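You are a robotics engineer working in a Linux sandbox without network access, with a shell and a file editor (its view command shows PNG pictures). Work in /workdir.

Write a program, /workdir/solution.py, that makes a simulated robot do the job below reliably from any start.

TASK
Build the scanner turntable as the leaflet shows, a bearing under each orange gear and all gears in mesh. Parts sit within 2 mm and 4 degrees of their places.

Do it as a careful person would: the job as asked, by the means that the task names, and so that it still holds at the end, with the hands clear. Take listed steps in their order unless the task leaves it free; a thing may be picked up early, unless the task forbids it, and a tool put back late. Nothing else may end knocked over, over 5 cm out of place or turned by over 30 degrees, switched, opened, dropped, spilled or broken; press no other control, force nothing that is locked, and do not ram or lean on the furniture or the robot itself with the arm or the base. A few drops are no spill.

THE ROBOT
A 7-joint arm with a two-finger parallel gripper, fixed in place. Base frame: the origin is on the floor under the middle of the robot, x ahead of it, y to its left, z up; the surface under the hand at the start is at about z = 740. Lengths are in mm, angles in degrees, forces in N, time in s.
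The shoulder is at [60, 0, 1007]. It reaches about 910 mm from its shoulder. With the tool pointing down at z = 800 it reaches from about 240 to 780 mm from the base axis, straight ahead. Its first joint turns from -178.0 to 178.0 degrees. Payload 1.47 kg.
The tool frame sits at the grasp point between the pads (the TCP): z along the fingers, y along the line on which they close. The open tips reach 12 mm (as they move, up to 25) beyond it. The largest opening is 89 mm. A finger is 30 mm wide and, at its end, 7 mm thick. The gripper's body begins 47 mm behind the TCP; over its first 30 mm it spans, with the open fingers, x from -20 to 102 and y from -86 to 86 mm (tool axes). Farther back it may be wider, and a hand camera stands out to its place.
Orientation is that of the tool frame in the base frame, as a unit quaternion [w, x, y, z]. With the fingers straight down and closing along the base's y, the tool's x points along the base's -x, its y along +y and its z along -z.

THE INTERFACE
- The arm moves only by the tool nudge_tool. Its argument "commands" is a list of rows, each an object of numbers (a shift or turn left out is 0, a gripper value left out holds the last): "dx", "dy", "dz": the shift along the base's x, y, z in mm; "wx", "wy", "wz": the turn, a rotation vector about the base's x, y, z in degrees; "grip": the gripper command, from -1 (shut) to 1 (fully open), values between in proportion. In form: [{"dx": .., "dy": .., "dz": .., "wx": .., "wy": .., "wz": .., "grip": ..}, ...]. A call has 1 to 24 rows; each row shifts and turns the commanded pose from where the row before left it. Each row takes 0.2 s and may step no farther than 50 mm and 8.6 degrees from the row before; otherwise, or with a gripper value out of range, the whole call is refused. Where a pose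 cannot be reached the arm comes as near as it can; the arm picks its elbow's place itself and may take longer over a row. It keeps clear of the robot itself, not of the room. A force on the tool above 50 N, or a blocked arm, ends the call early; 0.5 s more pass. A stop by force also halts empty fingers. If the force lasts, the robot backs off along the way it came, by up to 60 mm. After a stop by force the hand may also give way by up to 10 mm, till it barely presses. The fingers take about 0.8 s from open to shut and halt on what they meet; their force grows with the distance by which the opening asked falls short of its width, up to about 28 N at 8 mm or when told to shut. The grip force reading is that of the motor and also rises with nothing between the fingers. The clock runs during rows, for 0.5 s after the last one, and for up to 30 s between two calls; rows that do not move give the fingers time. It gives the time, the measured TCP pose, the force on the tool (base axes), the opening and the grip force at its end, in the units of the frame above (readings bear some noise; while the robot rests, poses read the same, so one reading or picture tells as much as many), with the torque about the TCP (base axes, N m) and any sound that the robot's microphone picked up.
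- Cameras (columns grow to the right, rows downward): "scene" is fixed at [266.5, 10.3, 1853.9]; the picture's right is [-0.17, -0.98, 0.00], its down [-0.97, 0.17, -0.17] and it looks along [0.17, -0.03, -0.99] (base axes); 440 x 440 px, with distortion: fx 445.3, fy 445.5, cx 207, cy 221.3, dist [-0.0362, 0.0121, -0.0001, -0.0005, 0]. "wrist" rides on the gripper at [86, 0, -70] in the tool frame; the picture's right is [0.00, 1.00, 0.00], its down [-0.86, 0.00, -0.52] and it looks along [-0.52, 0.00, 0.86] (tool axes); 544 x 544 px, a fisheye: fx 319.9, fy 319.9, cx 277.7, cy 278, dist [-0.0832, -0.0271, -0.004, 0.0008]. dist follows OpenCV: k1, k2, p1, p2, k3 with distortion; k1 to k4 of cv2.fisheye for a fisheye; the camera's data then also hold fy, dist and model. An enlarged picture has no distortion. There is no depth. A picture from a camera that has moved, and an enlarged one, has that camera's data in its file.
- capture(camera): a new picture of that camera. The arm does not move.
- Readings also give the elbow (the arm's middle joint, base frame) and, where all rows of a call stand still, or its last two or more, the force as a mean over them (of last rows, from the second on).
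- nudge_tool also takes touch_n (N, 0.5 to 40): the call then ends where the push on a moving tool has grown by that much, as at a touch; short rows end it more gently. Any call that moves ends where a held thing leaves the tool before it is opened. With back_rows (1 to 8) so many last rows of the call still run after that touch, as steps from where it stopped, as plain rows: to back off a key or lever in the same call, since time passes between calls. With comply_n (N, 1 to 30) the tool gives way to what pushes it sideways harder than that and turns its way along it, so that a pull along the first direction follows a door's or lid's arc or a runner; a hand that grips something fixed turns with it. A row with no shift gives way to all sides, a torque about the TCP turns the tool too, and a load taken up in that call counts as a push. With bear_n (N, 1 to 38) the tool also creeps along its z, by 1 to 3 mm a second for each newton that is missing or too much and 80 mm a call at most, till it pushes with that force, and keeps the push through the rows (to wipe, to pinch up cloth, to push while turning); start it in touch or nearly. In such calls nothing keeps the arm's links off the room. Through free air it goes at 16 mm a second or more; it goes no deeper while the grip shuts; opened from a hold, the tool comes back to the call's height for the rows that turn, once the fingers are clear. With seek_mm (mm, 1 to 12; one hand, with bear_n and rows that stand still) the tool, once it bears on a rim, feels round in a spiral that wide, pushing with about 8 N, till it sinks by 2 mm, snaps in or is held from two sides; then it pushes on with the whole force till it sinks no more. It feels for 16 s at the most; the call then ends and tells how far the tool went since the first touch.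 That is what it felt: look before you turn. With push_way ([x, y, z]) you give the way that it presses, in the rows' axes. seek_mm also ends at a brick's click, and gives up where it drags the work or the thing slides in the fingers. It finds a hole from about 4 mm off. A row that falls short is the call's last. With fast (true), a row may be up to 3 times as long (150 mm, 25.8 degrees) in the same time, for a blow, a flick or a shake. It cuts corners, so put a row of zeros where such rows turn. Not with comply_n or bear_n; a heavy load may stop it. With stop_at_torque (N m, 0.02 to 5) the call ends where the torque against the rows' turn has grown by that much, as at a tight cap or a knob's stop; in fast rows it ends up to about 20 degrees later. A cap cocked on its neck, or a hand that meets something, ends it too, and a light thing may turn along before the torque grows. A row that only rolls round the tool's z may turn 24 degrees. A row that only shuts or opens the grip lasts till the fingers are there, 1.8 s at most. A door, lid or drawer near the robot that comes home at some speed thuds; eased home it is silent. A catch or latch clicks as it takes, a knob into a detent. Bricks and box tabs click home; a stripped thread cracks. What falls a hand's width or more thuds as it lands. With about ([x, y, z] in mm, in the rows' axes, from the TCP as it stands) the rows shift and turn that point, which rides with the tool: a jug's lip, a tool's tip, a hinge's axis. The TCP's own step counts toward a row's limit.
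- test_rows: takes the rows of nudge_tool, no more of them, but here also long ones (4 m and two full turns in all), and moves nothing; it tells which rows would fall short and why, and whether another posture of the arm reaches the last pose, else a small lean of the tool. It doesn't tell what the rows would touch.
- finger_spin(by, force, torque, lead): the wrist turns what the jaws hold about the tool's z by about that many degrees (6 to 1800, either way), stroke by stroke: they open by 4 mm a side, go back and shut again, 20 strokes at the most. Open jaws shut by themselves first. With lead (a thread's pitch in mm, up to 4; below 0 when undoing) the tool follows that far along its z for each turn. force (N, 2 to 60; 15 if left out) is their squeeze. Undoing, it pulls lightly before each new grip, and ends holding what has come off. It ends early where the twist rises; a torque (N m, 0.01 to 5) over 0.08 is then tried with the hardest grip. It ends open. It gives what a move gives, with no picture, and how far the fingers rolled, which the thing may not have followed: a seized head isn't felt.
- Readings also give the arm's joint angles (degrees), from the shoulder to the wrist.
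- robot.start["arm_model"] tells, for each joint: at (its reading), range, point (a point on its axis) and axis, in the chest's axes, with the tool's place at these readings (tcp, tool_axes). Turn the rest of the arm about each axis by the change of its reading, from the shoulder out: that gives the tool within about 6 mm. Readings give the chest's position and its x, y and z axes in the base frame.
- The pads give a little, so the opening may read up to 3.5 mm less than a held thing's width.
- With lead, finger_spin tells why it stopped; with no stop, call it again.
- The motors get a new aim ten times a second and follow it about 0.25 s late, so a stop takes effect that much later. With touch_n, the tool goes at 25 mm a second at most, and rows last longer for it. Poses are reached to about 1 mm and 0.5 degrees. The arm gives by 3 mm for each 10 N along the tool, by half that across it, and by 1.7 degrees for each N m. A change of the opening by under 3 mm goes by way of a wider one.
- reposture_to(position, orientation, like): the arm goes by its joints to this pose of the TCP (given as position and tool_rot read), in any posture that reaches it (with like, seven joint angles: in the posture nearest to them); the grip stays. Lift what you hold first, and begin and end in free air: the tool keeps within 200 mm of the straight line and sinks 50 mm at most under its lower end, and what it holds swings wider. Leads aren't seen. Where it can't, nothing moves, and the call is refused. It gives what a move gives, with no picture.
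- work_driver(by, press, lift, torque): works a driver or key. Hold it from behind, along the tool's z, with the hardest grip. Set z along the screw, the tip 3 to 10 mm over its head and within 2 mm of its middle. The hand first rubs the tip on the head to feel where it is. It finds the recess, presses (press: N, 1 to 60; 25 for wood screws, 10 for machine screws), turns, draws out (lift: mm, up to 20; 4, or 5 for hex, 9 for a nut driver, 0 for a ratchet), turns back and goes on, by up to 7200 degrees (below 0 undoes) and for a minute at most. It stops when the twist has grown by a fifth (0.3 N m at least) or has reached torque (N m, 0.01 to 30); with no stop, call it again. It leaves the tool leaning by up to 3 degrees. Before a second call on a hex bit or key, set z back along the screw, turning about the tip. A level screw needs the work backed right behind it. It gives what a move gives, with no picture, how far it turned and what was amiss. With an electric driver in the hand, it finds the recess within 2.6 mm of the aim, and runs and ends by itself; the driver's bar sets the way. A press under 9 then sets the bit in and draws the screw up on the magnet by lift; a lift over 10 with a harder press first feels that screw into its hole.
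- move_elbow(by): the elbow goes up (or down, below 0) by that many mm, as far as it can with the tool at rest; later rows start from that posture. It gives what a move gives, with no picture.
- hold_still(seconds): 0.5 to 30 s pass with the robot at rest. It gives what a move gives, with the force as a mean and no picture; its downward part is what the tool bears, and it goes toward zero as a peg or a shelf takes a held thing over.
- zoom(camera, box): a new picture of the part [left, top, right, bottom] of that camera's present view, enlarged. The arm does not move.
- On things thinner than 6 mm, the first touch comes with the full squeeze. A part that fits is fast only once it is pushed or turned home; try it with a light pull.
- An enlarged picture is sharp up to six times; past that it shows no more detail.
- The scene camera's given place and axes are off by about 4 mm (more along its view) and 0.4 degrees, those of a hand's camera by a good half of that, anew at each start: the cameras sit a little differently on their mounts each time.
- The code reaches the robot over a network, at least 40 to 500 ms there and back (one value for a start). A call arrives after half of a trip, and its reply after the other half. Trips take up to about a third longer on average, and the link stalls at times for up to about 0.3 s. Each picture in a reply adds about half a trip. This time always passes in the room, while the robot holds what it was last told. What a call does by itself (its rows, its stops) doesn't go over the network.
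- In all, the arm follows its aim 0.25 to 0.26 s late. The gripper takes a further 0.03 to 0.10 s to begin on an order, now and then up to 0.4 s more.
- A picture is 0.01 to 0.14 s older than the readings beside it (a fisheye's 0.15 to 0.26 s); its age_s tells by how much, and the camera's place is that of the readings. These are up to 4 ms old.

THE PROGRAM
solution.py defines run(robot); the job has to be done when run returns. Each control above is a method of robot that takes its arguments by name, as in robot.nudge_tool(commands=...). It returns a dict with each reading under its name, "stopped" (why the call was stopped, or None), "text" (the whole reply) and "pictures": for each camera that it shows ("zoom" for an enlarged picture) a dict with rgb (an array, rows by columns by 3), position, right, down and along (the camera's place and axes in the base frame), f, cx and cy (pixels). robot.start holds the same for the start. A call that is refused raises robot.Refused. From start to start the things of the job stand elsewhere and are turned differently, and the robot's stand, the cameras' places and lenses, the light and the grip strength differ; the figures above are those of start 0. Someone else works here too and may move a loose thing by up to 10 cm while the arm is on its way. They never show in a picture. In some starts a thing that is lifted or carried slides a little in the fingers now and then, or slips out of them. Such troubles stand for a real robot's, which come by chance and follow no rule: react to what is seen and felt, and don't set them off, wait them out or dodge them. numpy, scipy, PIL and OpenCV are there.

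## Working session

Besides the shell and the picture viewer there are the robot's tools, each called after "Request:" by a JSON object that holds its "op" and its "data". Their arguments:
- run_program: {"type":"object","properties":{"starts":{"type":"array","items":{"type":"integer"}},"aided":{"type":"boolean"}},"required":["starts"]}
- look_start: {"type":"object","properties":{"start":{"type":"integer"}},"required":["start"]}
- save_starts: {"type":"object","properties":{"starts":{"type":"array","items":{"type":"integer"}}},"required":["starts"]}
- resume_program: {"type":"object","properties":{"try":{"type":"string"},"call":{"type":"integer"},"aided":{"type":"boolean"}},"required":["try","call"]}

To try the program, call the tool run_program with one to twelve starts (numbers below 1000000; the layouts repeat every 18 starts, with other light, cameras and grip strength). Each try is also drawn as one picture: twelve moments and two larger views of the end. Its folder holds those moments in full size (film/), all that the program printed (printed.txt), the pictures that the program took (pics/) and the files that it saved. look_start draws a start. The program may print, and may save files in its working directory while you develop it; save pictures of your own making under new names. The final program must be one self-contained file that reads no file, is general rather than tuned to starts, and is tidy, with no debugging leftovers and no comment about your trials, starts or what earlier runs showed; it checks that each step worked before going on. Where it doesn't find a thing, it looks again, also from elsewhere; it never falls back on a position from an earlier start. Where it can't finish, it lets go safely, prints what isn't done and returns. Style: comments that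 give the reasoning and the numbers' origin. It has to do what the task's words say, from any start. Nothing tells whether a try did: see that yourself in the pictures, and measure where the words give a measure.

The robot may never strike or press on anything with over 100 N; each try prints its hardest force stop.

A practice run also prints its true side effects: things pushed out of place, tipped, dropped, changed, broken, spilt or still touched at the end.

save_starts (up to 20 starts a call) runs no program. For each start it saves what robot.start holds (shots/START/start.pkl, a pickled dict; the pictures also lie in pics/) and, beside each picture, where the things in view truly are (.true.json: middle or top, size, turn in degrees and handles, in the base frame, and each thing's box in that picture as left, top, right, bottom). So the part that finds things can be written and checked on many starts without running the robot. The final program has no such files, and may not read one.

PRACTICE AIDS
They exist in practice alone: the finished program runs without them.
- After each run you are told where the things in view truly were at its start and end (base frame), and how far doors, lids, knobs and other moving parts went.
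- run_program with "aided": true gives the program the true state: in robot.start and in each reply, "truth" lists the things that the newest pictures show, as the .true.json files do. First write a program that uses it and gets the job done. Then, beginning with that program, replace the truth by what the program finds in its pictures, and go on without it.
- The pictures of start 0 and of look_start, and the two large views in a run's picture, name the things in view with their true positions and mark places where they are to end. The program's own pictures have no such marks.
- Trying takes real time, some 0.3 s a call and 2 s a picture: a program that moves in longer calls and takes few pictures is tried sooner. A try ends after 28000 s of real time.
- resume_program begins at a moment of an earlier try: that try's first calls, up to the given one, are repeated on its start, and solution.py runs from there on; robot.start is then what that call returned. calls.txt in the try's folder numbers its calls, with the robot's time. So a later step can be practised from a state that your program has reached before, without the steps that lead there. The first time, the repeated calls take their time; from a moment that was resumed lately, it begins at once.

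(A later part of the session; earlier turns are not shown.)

```bash
cd /workdir && ls && cat src/a_head.py src/b_geom.py src/c_kit.py
```

```text
__pycache__
pics
runs
shots
solution.py
src
start0
tools
view
"""Builds the scanner turntable in the leaflet's order: three bearings, sun, three
planets, ring, keeper, platter.

Every part has a small solid model whose outline is fitted to the wrist camera's
pictures. The held part and its seat are measured from the same pose of the arm just
before they are joined, so the camera's mounting error and a slide in the fingers both
drop out. Parts are lowered by touch and looked at again after the hand has let go.
Lengths are in mm, angles in degrees, forces in N; a pose is a 4 x 4 matrix.
"""
from dataclasses import dataclass
from typing import Callable

import cv2
import numpy as np
from scipy.optimize import least_squares
from scipy.spatial.transform import Rotation


class Setback(Exception):
    """A step did not work out; it may be worth another attempt."""


class Slipped(Setback):
    """The fingers no longer hold the part."""


# ------------------------------------------------------------------------- geometry

def pose(xyz=(0, 0, 0), yaw=0.0, rotvec=None):
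    """A pose from a place and either a turn about z or a rotation vector."""
    T = np.eye(4)
    turn = (0, 0, yaw) if rotvec is None else rotvec
    T[:3, :3] = Rotation.from_rotvec(turn, degrees=True).as_matrix()
    T[:3, 3] = xyz
    return T


def inv(T):
    return np.linalg.inv(T)


def apply(T, points):
    return np.asarray(points, float) @ T[:3, :3].T + T[:3, 3]


def shifted(T, by):
    """The pose moved along the base frame's axes."""
    return pose(by) @ T


def at_height(T, z):
    return shifted(T, (0, 0, z - T[2, 3]))


def rotvec_of(T):
    return Rotation.from_matrix(T[:3, :3]).as_rotvec(degrees=True)


def bearing_of(v):
    return float(np.degrees(np.arctan2(v[1], v[0])))


def yaw_of(T):
    return bearing_of(T[:2, 0])


def tilt_of(T):
    """How far the pose's z axis is from the vertical, up or down."""
    return float(np.degrees(np.arccos(min(1.0, abs(T[2, 2])))))


def wrap(angle, period=360.0):
    return (angle + period / 2) % period - period / 2


def polar(radius, angle, z=0.0):
    a = np.radians(angle)
    return np.array([radius * np.cos(a), radius * np.sin(a), z])


def apart(A, B):
    """The level distance between two poses."""
    return float(np.linalg.norm(A[:2, 3] - B[:2, 3]))


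# -------------------------------------------------------------------------- the kit
# Sizes are measured from close-ups. A part's frame is in the middle of its underside.

TABLE = 740.0               # the work surface, from the robot's description
BASE_RADIUS = 70.0
DECK = 34.0                 # over the table: the base's top face, on which the ring rests,
WASHER = 35.0               # the washers that carry the bearings and the sun,
SHOULDER = 50.5             # the step in each pin that carries the keeper,
PIN_TOP = 60.0              # and the pins' tips
SUN_TEETH, PLANET_TEETH, RING_TEETH = 12, 15, 42
PIN_CIRCLE = 2.5 * (SUN_TEETH + PLANET_TEETH) / 2       # the gears have a module of 2.5
PINS = [polar(PIN_CIRCLE, 120 * k) for k in range(3)]
MIDDLE = np.zeros(3)


# A tone turns colour logarithms into one number that is higher on a part than around it.
# Most are clipped so that shading within the part makes no edge.

def red(c):
    return np.clip(c[..., 0] - c[..., 1], 0.0, 1.0)


def warm(c):
    return np.clip(c[..., 0] - c[..., 2], 0.0, 0.9)


def blue(c):
    return np.clip(c[..., 2] - c[..., 1], 0.0, 0.5)


def white(c):
    return c.min(axis=-1)


def black(c):
    return -c[..., 1]


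def not_green(c):
    return np.minimum((c[..., 0] + c[..., 2]) / 2 - c[..., 1], 0.1)


def lathe(profile, sides=32, at=MIDDLE):
    """The corners of a convex solid of revolution; profile lists (radius, height)."""
    return np.array([polar(r, 360 * k / sides, z) for r, z in profile for k in range(sides)]) + at


def around(solid, count):
    return [apply(pose(yaw=360 * k / count), solid) for k in range(count)]


def hoop(profile, sides):
    """A hollow solid of revolution, as convex segments."""
    return around([polar(r, a, z) for r, z in profile for a in (0, 360 / sides)], sides)


def block(xs, ys, zs):
    return np.array([(x, y, z) for x in xs for y in ys for z in zs], float)


def teeth(count, flank, ridge_end, height):
    """Teeth with flanks of (radius, half width); their last 2 mm taper to a ridge."""
    ridge = [block([r], (-0.35, 0.35), (0, height)) for r in (flank[0][0], ridge_end)]
    return around(np.vstack([block([r], (-w, w), (2, height - 2)) for r, w in flank] + ridge), count)


@dataclass(eq=False)
class Shape:
    """What is looked for in a picture: a union of convex solids of one tone."""
    solids: list
    tone: Callable
    face: float             # the height at which most of its outline lies
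    period: float = 0.0     # it looks the same after this turn; 0 if it is round
    screens: tuple = ()     # solids that may stand in front of it

    @property
    def extent(self):
        return max(np.hypot(s[:, 0], s[:, 1]).max() for s in self.solids)

    def turns(self, spacing):
        """The turns worth trying, so that its rim moves by spacing from one to the next."""
        count = max(1, int(np.ceil(np.radians(self.period) * self.extent / spacing)))
        return [pose(yaw=wrap(self.period * k / count, self.period or 360)) for k in range(count)]


@dataclass(eq=False)
class Kind:
    """A sort of part: how it looks, how it is gripped and where it goes."""
    name: str
    radius: float
    height: float
    shape: Shape                # for measuring it
    rough: Shape = None         # for spotting it from afar, if shape is too fine for that
    hollow: bool = False        # whether one can see through it
    places: tuple = (MIDDLE,)   # its seats on the base
    seat: float = 0.0           # the height of its underside there, over the table
    entry: float = 0.0          # the height at which it first meets what guides it
    grip_width: float = 0.0
    grip_height: float = 0.0    # of the fingertips over its underside
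    grip_offset: float = 0.0    # of the grip's middle from its own, along the closing line
    grip_lines: tuple = tuple(range(0, 360, 10))    # the closing line's good directions
    release: float = 8.0        # how much wider the fingers open in its seat

    def __post_init__(self):
        self.rough = self.rough or self.shape
        self.body = (self.shape.solids if self.hollow
                     else [lathe([(self.radius, 0), (self.radius, self.height)])])


POSTS = ([lathe([(4, WASHER), (4, SHOULDER), (3, PIN_TOP - 1)], 12, p) for p in PINS]
         + [lathe([(4, WASHER), (4, 48)], 12)])


def washers(places):
    """The bright steel washers at some of the base's seats."""
    return Shape([lathe([(6 if p.any() else 9, WASHER)], 24, p) for p in places],
                 white, WASHER, 120, POSTS)


BASE = Kind("base", BASE_RADIUS, DECK, washers(PINS + [MIDDLE]),
            rough=Shape([lathe([(BASE_RADIUS, DECK - 2)], 64)], not_green, DECK - 2))
# Steel mirrors the mat, so a bearing is measured by its red seal.
BEARING = Kind("bearing", 11, 7, Shape(hoop([(6.15, 7), (9.35, 7)], 36), red, 7),
               places=PINS, seat=WASHER, entry=PIN_TOP, grip_width=22, grip_height=1)
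# The sun is gripped across two gaps, and high, so that the fingers stay over the bearings.
SUN = Kind("sun gear", 17.3, 14,
           Shape([lathe([(12.1, 0), (12.1, 14)])]
                 + teeth(SUN_TEETH, [(11.8, 1.7), (14.2, 1.9), (15.8, 1.45), (17.3, 0.55)], 15.7, 14),
                 warm, 10, 360 / SUN_TEETH),
           seat=WASHER, entry=49, grip_width=33.5, grip_height=8,
           grip_lines=range(15, 360, 30), release=6)
# With an odd count of teeth, one pad bears on a tooth and the other across a gap.
PLANET = Kind("planet gear", 21, 14,
              Shape([lathe([(15.8, 0), (15.8, 14)])]
                    + teeth(PLANET_TEETH, [(15.5, 1.9), (17.9, 1.9), (19.5, 1.45), (21, 0.6)], 19.4, 14),
                    warm, 10, 360 / PLANET_TEETH),
              places=PINS, seat=WASHER, entry=52, grip_width=41.6, grip_height=3.5,
              grip_lines=range(0, 360, 12), release=6)
# The ring is wider than the gripper opens: its wall is pinched, above the teeth.
RING = Kind("ring gear", 61, 30,
            Shape(hoop([(55.1, 0), (61, 0), (61, 28.6), (59.6, 30), (55.1, 30)], 2 * RING_TEETH)
                  + teeth(RING_TEETH, [(55.4, 3.5), (52.6, 2.3), (50.2, 0.9)], 51.8, 16.5),
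                  blue, 15, 360 / RING_TEETH),
            hollow=True, seat=DECK, entry=50, grip_width=7.3, grip_height=18.5, grip_offset=57.3)
# One finger goes into the fork of two of the keeper's arms, the other onto the third's end.
KEEPER = Kind("keeper", 42, 9,
              Shape([lathe([(12, 0), (12, 8.5)])] + [lathe([(8, 0), (8, 9)], 24, p) for p in PINS]
                    + around(block((0, 30), (-6, 6), (0, 8.5)), 3), white, 7, 120),
              hollow=True, seat=SHOULDER, entry=PIN_TOP, grip_width=57.3, grip_height=1,
              grip_offset=13.1, grip_lines=(0, 120, 240), release=5)
# The platter is measured by its 44 printed rings. Its skirt goes 7 mm down over the ring.
PLATTER = Kind("platter", 67, 12,
               Shape([lathe([(3.15, 12)], 16, polar(r, 360 * k / n))
                      for r, n in ((23.4, 8), (39, 12), (54.6, 24)) for k in range(n)],
                     black, 12, 90, [lathe([(12, 12), (12, 36)], 16)]),
               rough=Shape(hoop([(12, 12), (67, 12)], 48), white, 12),
               seat=DECK + 30 - 7, entry=DECK + 30, grip_width=24, grip_height=16)
KINDS = (PLATTER, BASE, RING, KEEPER, PLANET, SUN, BEARING)     # the easiest to spot first
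LEAFLET_ORDER = (BEARING, SUN, PLANET, RING, KEEPER, PLATTER)


@dataclass(eq=False)
class Part:
    kind: Kind
    pose: np.ndarray        # in the robot's frame while loose, in the base's once seated

    def solids(self, frame=np.eye(4)):
        return [apply(frame @ self.pose, s) for s in self.kind.body]
```

```bash
cd /workdir && cat src/d_vision.py src/e_arm.py; cat tools/build.sh; cat tools/dev_survey.py
```

```text
# --------------------------------------------------------------------------- vision

LENS_RIM = 60       # degrees off its axis beyond which the fisheye is black
FAINT_EDGE = 0.06   # a step in tone that grain and shading do not reach
SURROUND = 4.0      # the width of background that a shape is compared with


class View:
    """One picture with its camera; mount corrects the camera's given pose."""

    def __init__(self, picture, mount=None):
        self.lens = picture
        self.given = pose(picture["position"])
        axes = np.array([picture["right"], picture["down"], picture["along"]]).T
        self.given[:3, :3] = Rotation.from_matrix(axes).as_matrix()
        self.pose = self.given if mount is None else self.given @ mount
        self.size = picture["rgb"].shape[0]
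        rgb = cv2.GaussianBlur(np.asarray(picture["rgb"], np.float32), (0, 0), 0.8)
        # In logarithms a change of light or colour cast is a mere offset. The added
        # 20 grey levels keep the grain of dark places from counting as colour.
        self.logs = np.log(rgb + 20)

    def project(self, points):
        """Base frame points to pixels; what lies behind the lens goes far outside."""
        x, y, z = apply(inv(self.pose), np.atleast_2d(points)).T
        model, k = self.lens.get("model"), self.lens.get("dist")
        r = np.hypot(x, y) + 1e-9
        off_axis = np.arctan2(r, z)
        if model == "fisheye":
            scale = off_axis * np.polyval([*k[::-1], 1], off_axis ** 2) / r
        else:
            scale = 1 / np.maximum(z, 1e-3)
            if model == "radial":       # its tangential terms are under a tenth of a pixel
                scale = scale * np.polyval([k[4], k[1], k[0], 1], (r * scale) ** 2)
        f = self.lens["f"]
        uv = np.c_[f * x * scale + self.lens["cx"],
                   self.lens.get("fy", f) * y * scale + self.lens["cy"]]
        uv[off_axis > np.radians(LENS_RIM)] = -1e4
        return uv

    def inside(self, uv, margin=0):
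        return np.all((uv >= margin) & (uv <= self.size - 1 - margin), axis=-1)

    def sample(self, uv):
        """The colour logarithms at a two-dimensional array of pixels."""
        return cv2.remap(self.logs, uv.astype(np.float32), None, cv2.INTER_LINEAR,
                         borderMode=cv2.BORDER_REPLICATE)

    def mask(self, solids):
        """The pixels that some solids cover, and two more all round."""
        corners = each_solid(solids, self.project) if len(solids) else []
        return cv2.dilate(paint(self.size, corners), np.ones((5, 5)))

    def pixel_mm(self, point):
        """How many mm a pixel spans at that point."""
        ends = self.project([point, point + self.pose[:3, 0]])
        return 1 / max(np.linalg.norm(ends[1] - ends[0]), 1e-3)

    def flat(self, plane, half, step):
        """The picture laid onto the xy plane of a pose: colours, and where they are valid."""
        ticks = np.arange(-round(half / step), round(half / step) + 1) * step
        x, y = np.meshgrid(ticks, ticks)
        uv = self.project(apply(plane, np.c_[x.ravel(), y.ravel(), np.zeros(x.size)]))
        uv = uv.reshape(*x.shape, 2)
        return self.sample(uv), self.inside(uv)


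def paint(size, polygons):
    """A mask of the convex hulls of some sets of pixels."""
    mask = np.zeros((size, size), np.uint8)
    for uv in polygons:
        if uv.min() > -5e3:
            cv2.fillConvexPoly(mask, cv2.convexHull(np.int32(np.round(uv * 16))), 1, shift=4)
    return mask


def each_solid(solids, mapping):
    """Maps the corners of all solids in one go and splits them up again."""
    return np.split(mapping(np.vstack(solids)), np.cumsum([len(s) for s in solids])[:-1])


def outline(view, shape, T, hidden):
    """Points on the shape's visible outline (in its own frame), their outward normals
    in the picture, and the length of outline that each stands for."""
    corners = each_solid(shape.solids, lambda p: view.project(apply(T, p)))
    sides = []
    for solid, uv in zip(shape.solids, corners):
        if uv.min() > -5e3:
            a = cv2.convexHull(np.float32(uv), returnPoints=False).ravel()
            b = np.roll(a, -1)
            sides.append(np.c_[solid[a], solid[b], uv[b] - uv[a]])
    if not sides:
        return np.zeros((0, 3)), np.zeros((0, 2)), np.zeros(0)
    sides = np.vstack(sides)
    length = np.hypot(sides[:, 6], sides[:, 7]) + 1e-9
    count = np.ceil(length / 4).astype(int)         # a point to every four pixels
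    along = np.concatenate([(np.arange(n) + 0.5) / n for n in count])[:, None]
    sides, length, count = (np.repeat(v, count, axis=0) for v in (sides, length, count))
    points = sides[:, :3] * (1 - along) + sides[:, 3:6] * along
    normals = np.c_[sides[:, 7], -sides[:, 6]] / length[:, None]
    beside = view.project(apply(T, points)) + 2 * normals
    keep = view.inside(beside, 4)
    col, row = np.round(beside[keep]).astype(int).T
    keep[keep] = (paint(view.size, corners) | hidden)[row, col] == 0
    return points[keep], normals[keep], (length / count)[keep]


def edge_offsets(view, tone, uv, normals, reach):
    """Along each normal, how many pixels out the tone falls most steeply, and by how much."""
    steps = np.arange(-np.ceil(reach) - 2, np.ceil(reach) + 3)
    values = tone(view.sample(uv[:, None] + steps[None, :, None] * normals[:, None]))
    fall, steps = values[:, :-2] - values[:, 2:], steps[1:-1]
    best = 1 + np.argmax((fall * np.exp(-0.5 * (steps / reach) ** 2))[:, 1:-1], axis=1)
    before, peak, after = (fall[np.arange(len(uv)), best + k] for k in (-1, 0, 1))
    between = 0.5 * (after - before) / np.maximum(2 * peak - before - after, 1e-6)
    return steps[best] + np.clip(between, -1, 1), np.maximum(peak, 0)


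def fit(view, shapes, start, slack, hiders=(), reaches=(2.5, 1.5, 1.0, 0.6, 0.6)):
    """Fits the outlines of some shapes that move as one to a picture.

    slack is how far the pose may stray from start: three shifts and three turns in its
    own axes. hiders are solids in front of it, in the base frame. Gives the pose and the
    share of the outline that then lies on an edge of the right colour."""
    slack = np.array([*slack] + [0.7] * len(shapes))    # blur widens an outline, by ~0.7 px
    hidden = [view.mask([*hiders, *(apply(start, s) for s in shape.screens)]) for shape in shapes]
    pixel = view.pixel_mm(start[:3, 3])
    x, share = np.zeros(len(slack)), 0.0

    def moved(x):
        return start @ pose(x[:3], rotvec=x[3:6])

    for reach in reaches:
        reach = max(reach / pixel, 2.5)
        rows, misses, weights, agreed, total = [], [], [], 0.0, 0.0
        for i, shape in enumerate(shapes):
            points, normals, length = outline(view, shape, moved(x), hidden[i])
            if len(points) < 12:
                continue
            uv = view.project(apply(moved(x), points))
            miss, fall = edge_offsets(view, shape.tone, uv + x[6 + i] * normals, normals, reach)
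            slope = np.zeros((len(uv), len(x)))
            for k in range(6):
                nudged = view.project(apply(moved(x + 0.01 * np.eye(len(x))[k]), points))
                slope[:, k] = np.sum((nudged - uv) * normals, axis=1) / 0.01
            slope[:, 6 + i] = 1
            clear = np.clip(fall / max(0.5 * np.percentile(fall, 70), FAINT_EDGE), 0, 1) ** 2
            rows.append(slope)
            misses.append(miss)
            weights.append(clear * length / 4)
            agreed += np.sum(length * clear * (abs(miss) < max(1.2, 0.35 / pixel)))
            total += np.sum(length)
        if not rows:
            return start, 0.0
        slope, miss, weight = np.vstack(rows), np.concatenate(misses), np.concatenate(weights)
        step = np.zeros(len(x))
        for _ in range(4):              # reweighted, so that stray edges lose their say
            w = weight / (1 + ((miss - slope @ step) / (0.3 * reach)) ** 2) ** 2
            step = np.linalg.solve((slope.T * w) @ slope + np.diag(slack ** -2.0),
                                   (slope.T * w) @ miss - x / slack ** 2)
        x, share = x + step, agreed / total
    return moved(x), share


def stencil(shape, T, plane, eye, step):
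    """The shape at T, and its screens, as an eye sees them against a plane, centred on
    the plane's origin."""
    eye = apply(inv(plane), eye)

    def cast(points):
        p = apply(inv(plane) @ T, points)
        return (eye + (p - eye) * (eye[2] / (eye[2] - p[:, 2:])))[:, :2] / step

    shadows = each_solid(shape.solids, cast)
    half = int(max(abs(s).max() for s in shadows) + SURROUND / step) + 1
    size = 2 * half + 1

    def smooth(shadows):
        fine = paint(3 * size, [(s + half) * 3 + 1 for s in shadows])
        return cv2.resize(np.float32(fine), (size, size), interpolation=cv2.INTER_AREA)

    return smooth(shadows), smooth(each_solid(shape.screens, cast) if shape.screens else [])


def likeness(tones, template, screened, step):
    """Normalised correlation at each shift, over the shape and a band around it.
    A faint pattern scores low however well it fits."""
    band = cv2.distanceTransform(np.uint8(template < 0.5), cv2.DIST_L2, 3) <= SURROUND / step
    weight = np.float32(band * (1 - screened))
    weight /= weight.sum()
    template = template - np.sum(weight * template)
    contrast = np.sqrt(np.sum(weight * template ** 2)) + 1e-6
    tones = np.float32(tones - tones.mean())
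    mean, square = (cv2.matchTemplate(t, weight, cv2.TM_CCORR) for t in (tones, tones ** 2))
    spread = np.sqrt(np.maximum(square - mean ** 2, 0) + (2 * FAINT_EDGE * contrast) ** 2)
    return cv2.matchTemplate(tones, weight * template, cv2.TM_CCORR) / (spread * contrast)


def match(view, shape, guesses, reach):
    """Slides each guessed pose up to reach in its own plane; gives the likeliest result."""
    step = max(0.3 + shape.extent / 150, view.pixel_mm(guesses[0][:3, 3]))
    spare, found = int(reach / step) + 1, []
    for T in guesses:
        plane = guesses[0] @ pose((0, 0, shape.face))
        template, screened = stencil(shape, T, plane, view.pose[:3, 3], step)
        colours, _ = view.flat(plane, (len(template) // 2 + spare) * step, step)
        scores = likeness(shape.tone(colours), template, screened, step)
        _, score, _, (col, row) = cv2.minMaxLoc(scores)
        found.append((shifted(T, plane[:3, :2] @ [col - spare, row - spare] * step), score))
    return max(found, key=lambda f: f[1])


def spot(view, shape, centre, half, count):
    """The likeliest places of a shape that stands level at the height of centre, up to
    half away from it."""
    step = max(0.8, shape.extent / 30)
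    plane = pose(centre) @ pose((0, 0, shape.face))
    colours, valid = view.flat(plane, half + shape.extent + SURROUND, step)
    tones, overhead, scores = shape.tone(colours), apply(plane, (0, 0, 1e5)), []
    for turn in shape.turns(6):
        template, screened = stencil(shape, pose(centre) @ turn, plane, overhead, step)
        scores.append(np.pad(likeness(tones, template, screened, step), len(template) // 2))
    best, found = np.max(scores, axis=0) * valid, []
    for _ in range(count):
        _, score, _, cell = cv2.minMaxLoc(best)
        cv2.circle(best, cell, int(1.5 * shape.extent / step), 0, -1)
        found.append((pose(centre) @ pose([*(np.subtract(cell, len(best) // 2) * step), 0]), score))
    return found


# -------------------------------------------------------------------------- the arm

DOWN = pose(rotvec=(180, 0, 0))     # fingers down, the wrist camera on the side of +x
ARM_ROOT = np.array([60.0, 0.0, 1007.0])
FULL_OPENING = 88.8
CAMERA = np.array([86.0, 0.0, -70.0])       # in the tool's frame


def tip_depth(opening):
    """How far the fingertips reach beyond the TCP; the linkage swings them out as they
    close. Found by touching the table at these openings."""
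    return float(np.interp(opening, (0, 8, 22, 33, 44, 58, 71, 89),
                           (24.4, 25, 25.3, 24.7, 23.5, 21.4, 18.5, 12.3)))


def finger_solids(opening):
    """Both fingers in the tool's frame: a thin blade, twice as thick from 18 mm up."""
    tip, pad = tip_depth(opening), opening / 2
    return [block((-15, 15), (side * pad, side * (pad + thick)), (tip - low, tip - high))
            for side in (-1, 1) for thick, low, high in ((7, 0, 18), (14, 18, 45))]


def heading(point):
    """The direction in which the arm points to get there."""
    return bearing_of(np.asarray(point)[:2] - ARM_ROOT[:2])


def attitude(T):
    """A tool pose's lean (a level rotation vector) and yaw. The yaw is unwrapped about
    the arm's heading, where joint 7 reads zero, so that a blend of two attitudes never
    takes that joint through its end."""
    lean = Rotation.align_vectors([T[:3, 2]], [(0, 0, -1)])[0].as_rotvec(degrees=True)
    ahead = heading(T[:3, 3])
    return np.array([*lean[:2], ahead + wrap(yaw_of(pose(rotvec=-lean) @ T) - ahead)])


def wrist_turn(T):
    return attitude(T)[2] - heading(T[:3, 3])


def reachable(T):
    """By the arm's model, the wrist is 247 mm behind the TCP and 76 mm aside, and the
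    straight arm is 649 mm long; joint 7 ends at 175. Both get a margin."""
    flange = T[:3, 3] - 247 * T[:3, 2] - ARM_ROOT
    along = flange @ T[:3, 2]
    across = np.linalg.norm(flange - along * T[:3, 2])
    return 150 < np.hypot(along, across - 76) < 638 and abs(wrist_turn(T)) < 163


class Arm:
    """Moves the tool to absolute poses by means of relative rows."""

    def __init__(self, robot):
        self.robot = robot
        self.held = None        # the width of what the fingers hold
        self.read(robot.start)
        self.aim = self.pose    # where the rows so far have sent the tool

    def read(self, reply):
        w, x, y, z = reply["tool_rot"]
        self.pose = pose(reply["position"],
                         rotvec=Rotation.from_quat([x, y, z, w]).as_rotvec(degrees=True))
        self.force = np.array(reply["ft_force"], float)
        self.opening = reply["width"]
        self.joints = reply["joint angles"]

    def send(self, rows, **options):
        reply = self.robot.nudge_tool(commands=rows, **options)
        self.read(reply)
        return reply["stopped"]

    def check_hold(self):
        if self.held and self.opening < self.held - 3.5:    # the pads give by up to 3.5 mm
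            self.held = None
            raise Slipped("the part slipped out of the fingers")

    def unwind(self, target):
        """Goes by the joints into the plain posture: elbow up, joint 7 mid-range."""
        x, y, z, w = Rotation.from_matrix(target[:3, :3]).as_quat()
        try:
            self.read(self.robot.reposture_to(
                position=target[:3, 3].tolist(), orientation=[w, x, y, z],
                like=[heading(target[:3, 3]), -10, 0, 110, 0, 75, 0]))
            self.aim = target
        except self.robot.Refused:
            self.move(target)

    def move(self, target, step=40.0, touch=None, rest=0):
        """Goes straight to target, step mm to a row, and then rests for some rows.
        With touch it stops at a push of that many N, and tells whether it did."""
        begin, end = (np.r_[T[:3, 3], attitude(T)] for T in (self.aim, target))
        way = end - begin
        count = int(np.ceil(max(np.linalg.norm(way[:3]) / step, np.linalg.norm(way[3:]) / 8, 1)))

        def at(part):
            v = begin + part * way
            return pose(v[:3], rotvec=(v[3], v[4], 0)) @ pose(yaw=v[5]) @ DOWN

        path = [at(min(k / count, 1)) for k in range(count + rest + 1)]
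        rows = [dict(zip(("dx", "dy", "dz", "wx", "wy", "wz"),
                         map(float, [*(b - a)[:3, 3], *rotvec_of(b @ inv(a))])))
                for a, b in zip(path, path[1:])]
        options = {"touch_n": touch} if touch else {}
        stopped = None
        while rows and not stopped:
            stopped, rows = self.send(rows[:24], **options), rows[24:]
        self.aim = target
        if stopped:     # the robot's aim is then as far along the way as the tool got
            got = np.r_[self.pose[:3, 3], attitude(self.pose)] - begin
            self.aim = at(np.clip(got @ way / max(way @ way, 1e-9), 0, 1))
        error = inv(self.aim) @ self.pose
        short = np.linalg.norm(error[:3, 3]) > 5 or np.linalg.norm(rotvec_of(error)) > 3
        if short:
            self.aim = self.pose
        elif not stopped and np.linalg.norm(self.force) < 2:
            # Each landing scatters by half a millimetre; a quarter of it trims the drift.
            self.aim = self.aim @ pose(error[:3, 3] / 4, rotvec=rotvec_of(error) / 4)
        if stopped and self.held:
            self.rest(3)    # emptied fingers need a moment to shut
        self.check_hold()
        if short or (stopped and not touch):
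            raise Setback(f"the arm did not get there ({stopped or 'out of reach'})")
        return bool(stopped)

    def rest(self, rows):
        """Stands still; the force is then a mean over those rows."""
        self.send([{}] * rows)

    def rise_to(self, z, step=20.0):
        if self.aim[2, 3] < z - 1:
            self.move(at_height(self.aim, z), step)

    def open(self, opening):
        self.held = None
        self.send([{"grip": float(np.clip(2 * opening / FULL_OPENING - 1, -1, 1))}])

    def shut(self):
        self.send([{"grip": -1}])

    def fingers(self):
        return [apply(self.pose, s) for s in finger_solids(self.opening)]

#!/bin/bash
cd /workdir; cat src/[a-h]_*.py > solution.py
for f in "$@"; do cat $f >> solution.py; done
python3 -m py_compile solution.py
import pickle
def run(robot):
    arm=Arm(robot); out=[]
    P=[(400,-30),(400,10),(400,50),(590,40),(590,10),(590,-20)]
    for i,(r,a) in enumerate(P):
        T=pose(ARM_ROOT+polar(r,a,43),a)@DOWN
        if i==0: arm.unwind(T); arm.rest(1)
        else: arm.move(T,rest=2)
        print(np.round(arm.joints),end=' ')
        out.append(robot.capture(camera='wrist')['pictures']['wrist'])
        if i in(0,2): out.append(robot.capture(camera='scene')['pictures']['scene'])
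    pickle.dump(out,open('survey.pkl','wb'))
    if abs(robot.start['position'][0]-415.2)<.2:
        arm.open(22)
        for t in (0,8,16,24,32,-16):
            T=pose((400,-170,780))@DOWN@pose(rotvec=(0,t,0))
            arm.move(at_height(T,850)); arm.move(T); arm.move(at_height(T,750),1,3); print(t,arm.pose[2,3]-740,arm.pose[:3,2].round(2)); arm.rise_to(850)
```

```bash
cd /workdir && cat tools/mont.py; ls runs runs/010_start0 runs/010_start0/pics; cat shots/0/pics/000_scene.true.json | head -80
```

```text
import sys,cv2,numpy as np
def mont(files,out,cols=3,size=None):
    ims=[cv2.imread(f) if isinstance(f,str) else f for f in files]
    if size is None: size=ims[0].shape[0]
    ims=[cv2.resize(i,(size,size),interpolation=cv2.INTER_CUBIC if size>i.shape[0] else cv2.INTER_AREA) for i in ims]
    for i,f in zip(ims,files):
        if isinstance(f,str): cv2.putText(i,'/'.join(f.split('/')[-3:])[-28:],(3,12),0,0.4,(0,255,255),1)
    while len(ims)%cols: ims.append(np.zeros_like(ims[0]))
    cv2.imwrite(out,np.vstack([np.hstack(ims[i:i+cols]) for i in range(0,len(ims),cols)]))
if __name__=='__main__':
    mont(sys.argv[4:],sys.argv[1],int(sys.argv[2]),int(sys.argv[3]))
runs:
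002_start0
003_start0
004_start0
005_start0
006_start0
007_start0
008_start0
009_start0
010_start0
010_start15
010_start16

runs/010_start0:
calls.txt
film
film.png
pics
printed.txt
solution.py
survey.pkl

runs/010_start0/pics:
000_scene.json
000_scene.png
000_wrist.json
000_wrist.png
003_wrist.json
003_wrist.png
004_scene.json
004_scene.png
006_wrist.json
006_wrist.png
009_wrist.json
009_wrist.png
010_scene.json
010_scene.png
012_wrist.json
012_wrist.png
015_wrist.json
015_wrist.png
017_wrist.json
017_wrist.png
{"time_s": 0.0, "things": [{"name": "turntable base", "centre": [569.0, 20.0, 770.0], "size": [140.0, 140.0, 60.0], "yaw": 88.0, "tilt": 0, "foot_top_z": [740.0, 800.0], "box": [152, 150, 208, 206]}, {"name": "ball bearing", "centre": [507.0, 290.0, 743.0], "size": [22.0, 22.0, 7.0], "yaw": 14.0, "tilt": 0, "foot_top_z": [740.0, 747.0]}, {"name": "planet gear", "centre": [308.0, -276.0, 747.0], "size": [42.0, 42.0, 14.0], "yaw": -132.0, "tilt": 0, "foot_top_z": [740.0, 754.0], "box": [305, 251, 323, 269]}, {"name": "ball bearing", "centre": [511.0, -325.0, 743.0], "size": [22.0, 22.0, 7.0], "yaw": 72.0, "tilt": 0, "foot_top_z": [740.0, 747.0], "box": [312, 175, 321, 184]}, {"name": "planet gear", "centre": [524.0, -244.0, 747.0], "size": [42.0, 42.0, 14.0], "yaw": 104.0, "tilt": 0, "foot_top_z": [740.0, 754.0], "box": [277, 170, 293, 188]}, {"name": "ball bearing", "centre": [425.0, -25.0, 743.0], "size": [22.0, 22.0, 7.0], "yaw": -30.0, "tilt": 0, "foot_top_z": [740.0, 747.0], "box": [203, 226, 211, 236]}, {"name": "planet gear", "centre": [499.0, -124.0, 747.0], "size": [42.0, 42.0, 14.0], "yaw": 174.0, "tilt": 0, "foot_top_z": [740.0, 754.0], "box": [232, 188, 249, 205]}, {"name": "sun gear", "centre": [416.0, 179.0, 747.0], "size": [34.0, 34.0, 14.0], "yaw":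 13.0, "tilt": 0, "foot_top_z": [740.0, 754.0], "box": [120, 241, 134, 255]}, {"name": "ring gear", "centre": [676.0, 279.0, 755.0], "size": [122.0, 122.0, 30.0], "yaw": 176.0, "tilt": 0, "foot_top_z": [740.0, 770.0], "box": [49, 130, 99, 179]}, {"name": "gear keeper", "centre": [362.0, 63.0, 744.0], "size": [74.0, 66.0, 9.0], "yaw": -13.0, "tilt": 0, "foot_top_z": [740.0, 749.0], "box": [172, 247, 191, 277]}, {"name": "turntable platter", "centre": [658.0, -235.0, 758.0], "size": [134.0, 134.0, 36.0], "yaw": 20.0, "tilt": 0, "foot_top_z": [740.0, 776.0], "box": [246, 106, 298, 157]}]}
```

View /workdir/start0/pics/000_scene.png

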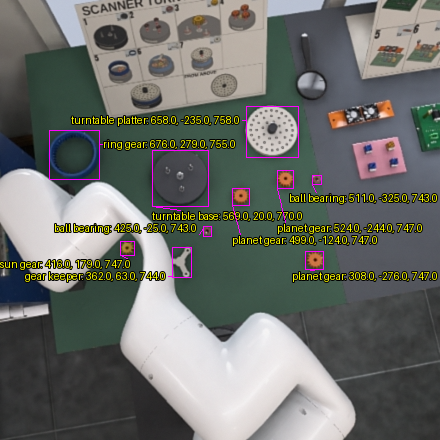

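```bash
cd /workdir && python3 tools/mont.py view/m.png 4 400 runs/010_start16/pics/0{03,06,09}_wrist.png runs/010_start16/pics/004_scene.png runs/010_start16/pics/0{12,15,17}_wrist.png runs/010_start16/pics/010_scene.png; cat runs/010_start16/printed.txt | head -30
```

```text
[-30. -15.  -0. 119.  -0.  76.   0.] [-10. -16.  17. 119.   5.  76.  -4.] [  8. -20.  36. 119.  12.  78. -10.] [ 14.  28.  37.  72. -16.  86.   9.] [ -9.  25.  27.  72. -11.  85.   6.] [-29.  24.  12.  72.  -5.  84.   3.] [ WARN:0@0.034] global loadsave.cpp:275 findDecoder imread_('runs/010_start16/pics/009_wrist.png'): can't open/read file: check file path/integrity
[ WARN:0@0.041] global loadsave.cpp:275 findDecoder imread_('runs/010_start16/pics/012_wrist.png'): can't open/read file: check file path/integrity
[ WARN:0@0.041] global loadsave.cpp:275 findDecoder imread_('runs/010_start16/pics/015_wrist.png'): can't open/read file: check file path/integrity
[ WARN:0@0.041] global loadsave.cpp:275 findDecoder imread_('runs/010_start16/pics/017_wrist.png'): can't open/read file: check file path/integrity
[ WARN:0@0.041] global loadsave.cpp:275 findDecoder imread_('runs/010_start16/pics/010_scene.png'): can't open/read file: check file path/integrity
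Traceback (most recent call last):
  File "/workdir/tools/mont.py", line 11, in <module>
    mont(sys.argv[4:],sys.argv[1],int(sys.argv[2]),int(sys.argv[3]))
    ~~~~^^^^^^^^^^^^^^^^^^^^^^^^^^^^^^^^^^^^^^^^^^^^^^^^^^^^^^^^^^^^
  File "/workdir/tools/mont.py", line 5, in mont
    ims=[cv2.resize(i,(size,size),interpolation=cv2.INTER_CUBIC if size>i.shape[0] else cv2.INTER_AREA) for i in ims]
                                                                        ^^^^^^^
AttributeError: 'NoneType' object has no attribute 'shape'
```

View /workdir/view/m.png

```text
The path /workdir/view/m.png does not exist. Please provide a valid path.
```

```bash
cd /workdir && ls runs/010_start16/pics/*.png; python3 tools/mont.py view/m.png 4 400 $(ls runs/010_start16/pics/*.png | grep -v 000_)
```

```text
runs/010_start16/pics/000_scene.png
runs/010_start16/pics/000_wrist.png
runs/010_start16/pics/003_wrist.png
runs/010_start16/pics/004_scene.png
runs/010_start16/pics/006_wrist.png
runs/010_start16/pics/008_wrist.png
runs/010_start16/pics/009_scene.png
runs/010_start16/pics/011_wrist.png
runs/010_start16/pics/013_wrist.png
runs/010_start16/pics/016_wrist.png
```

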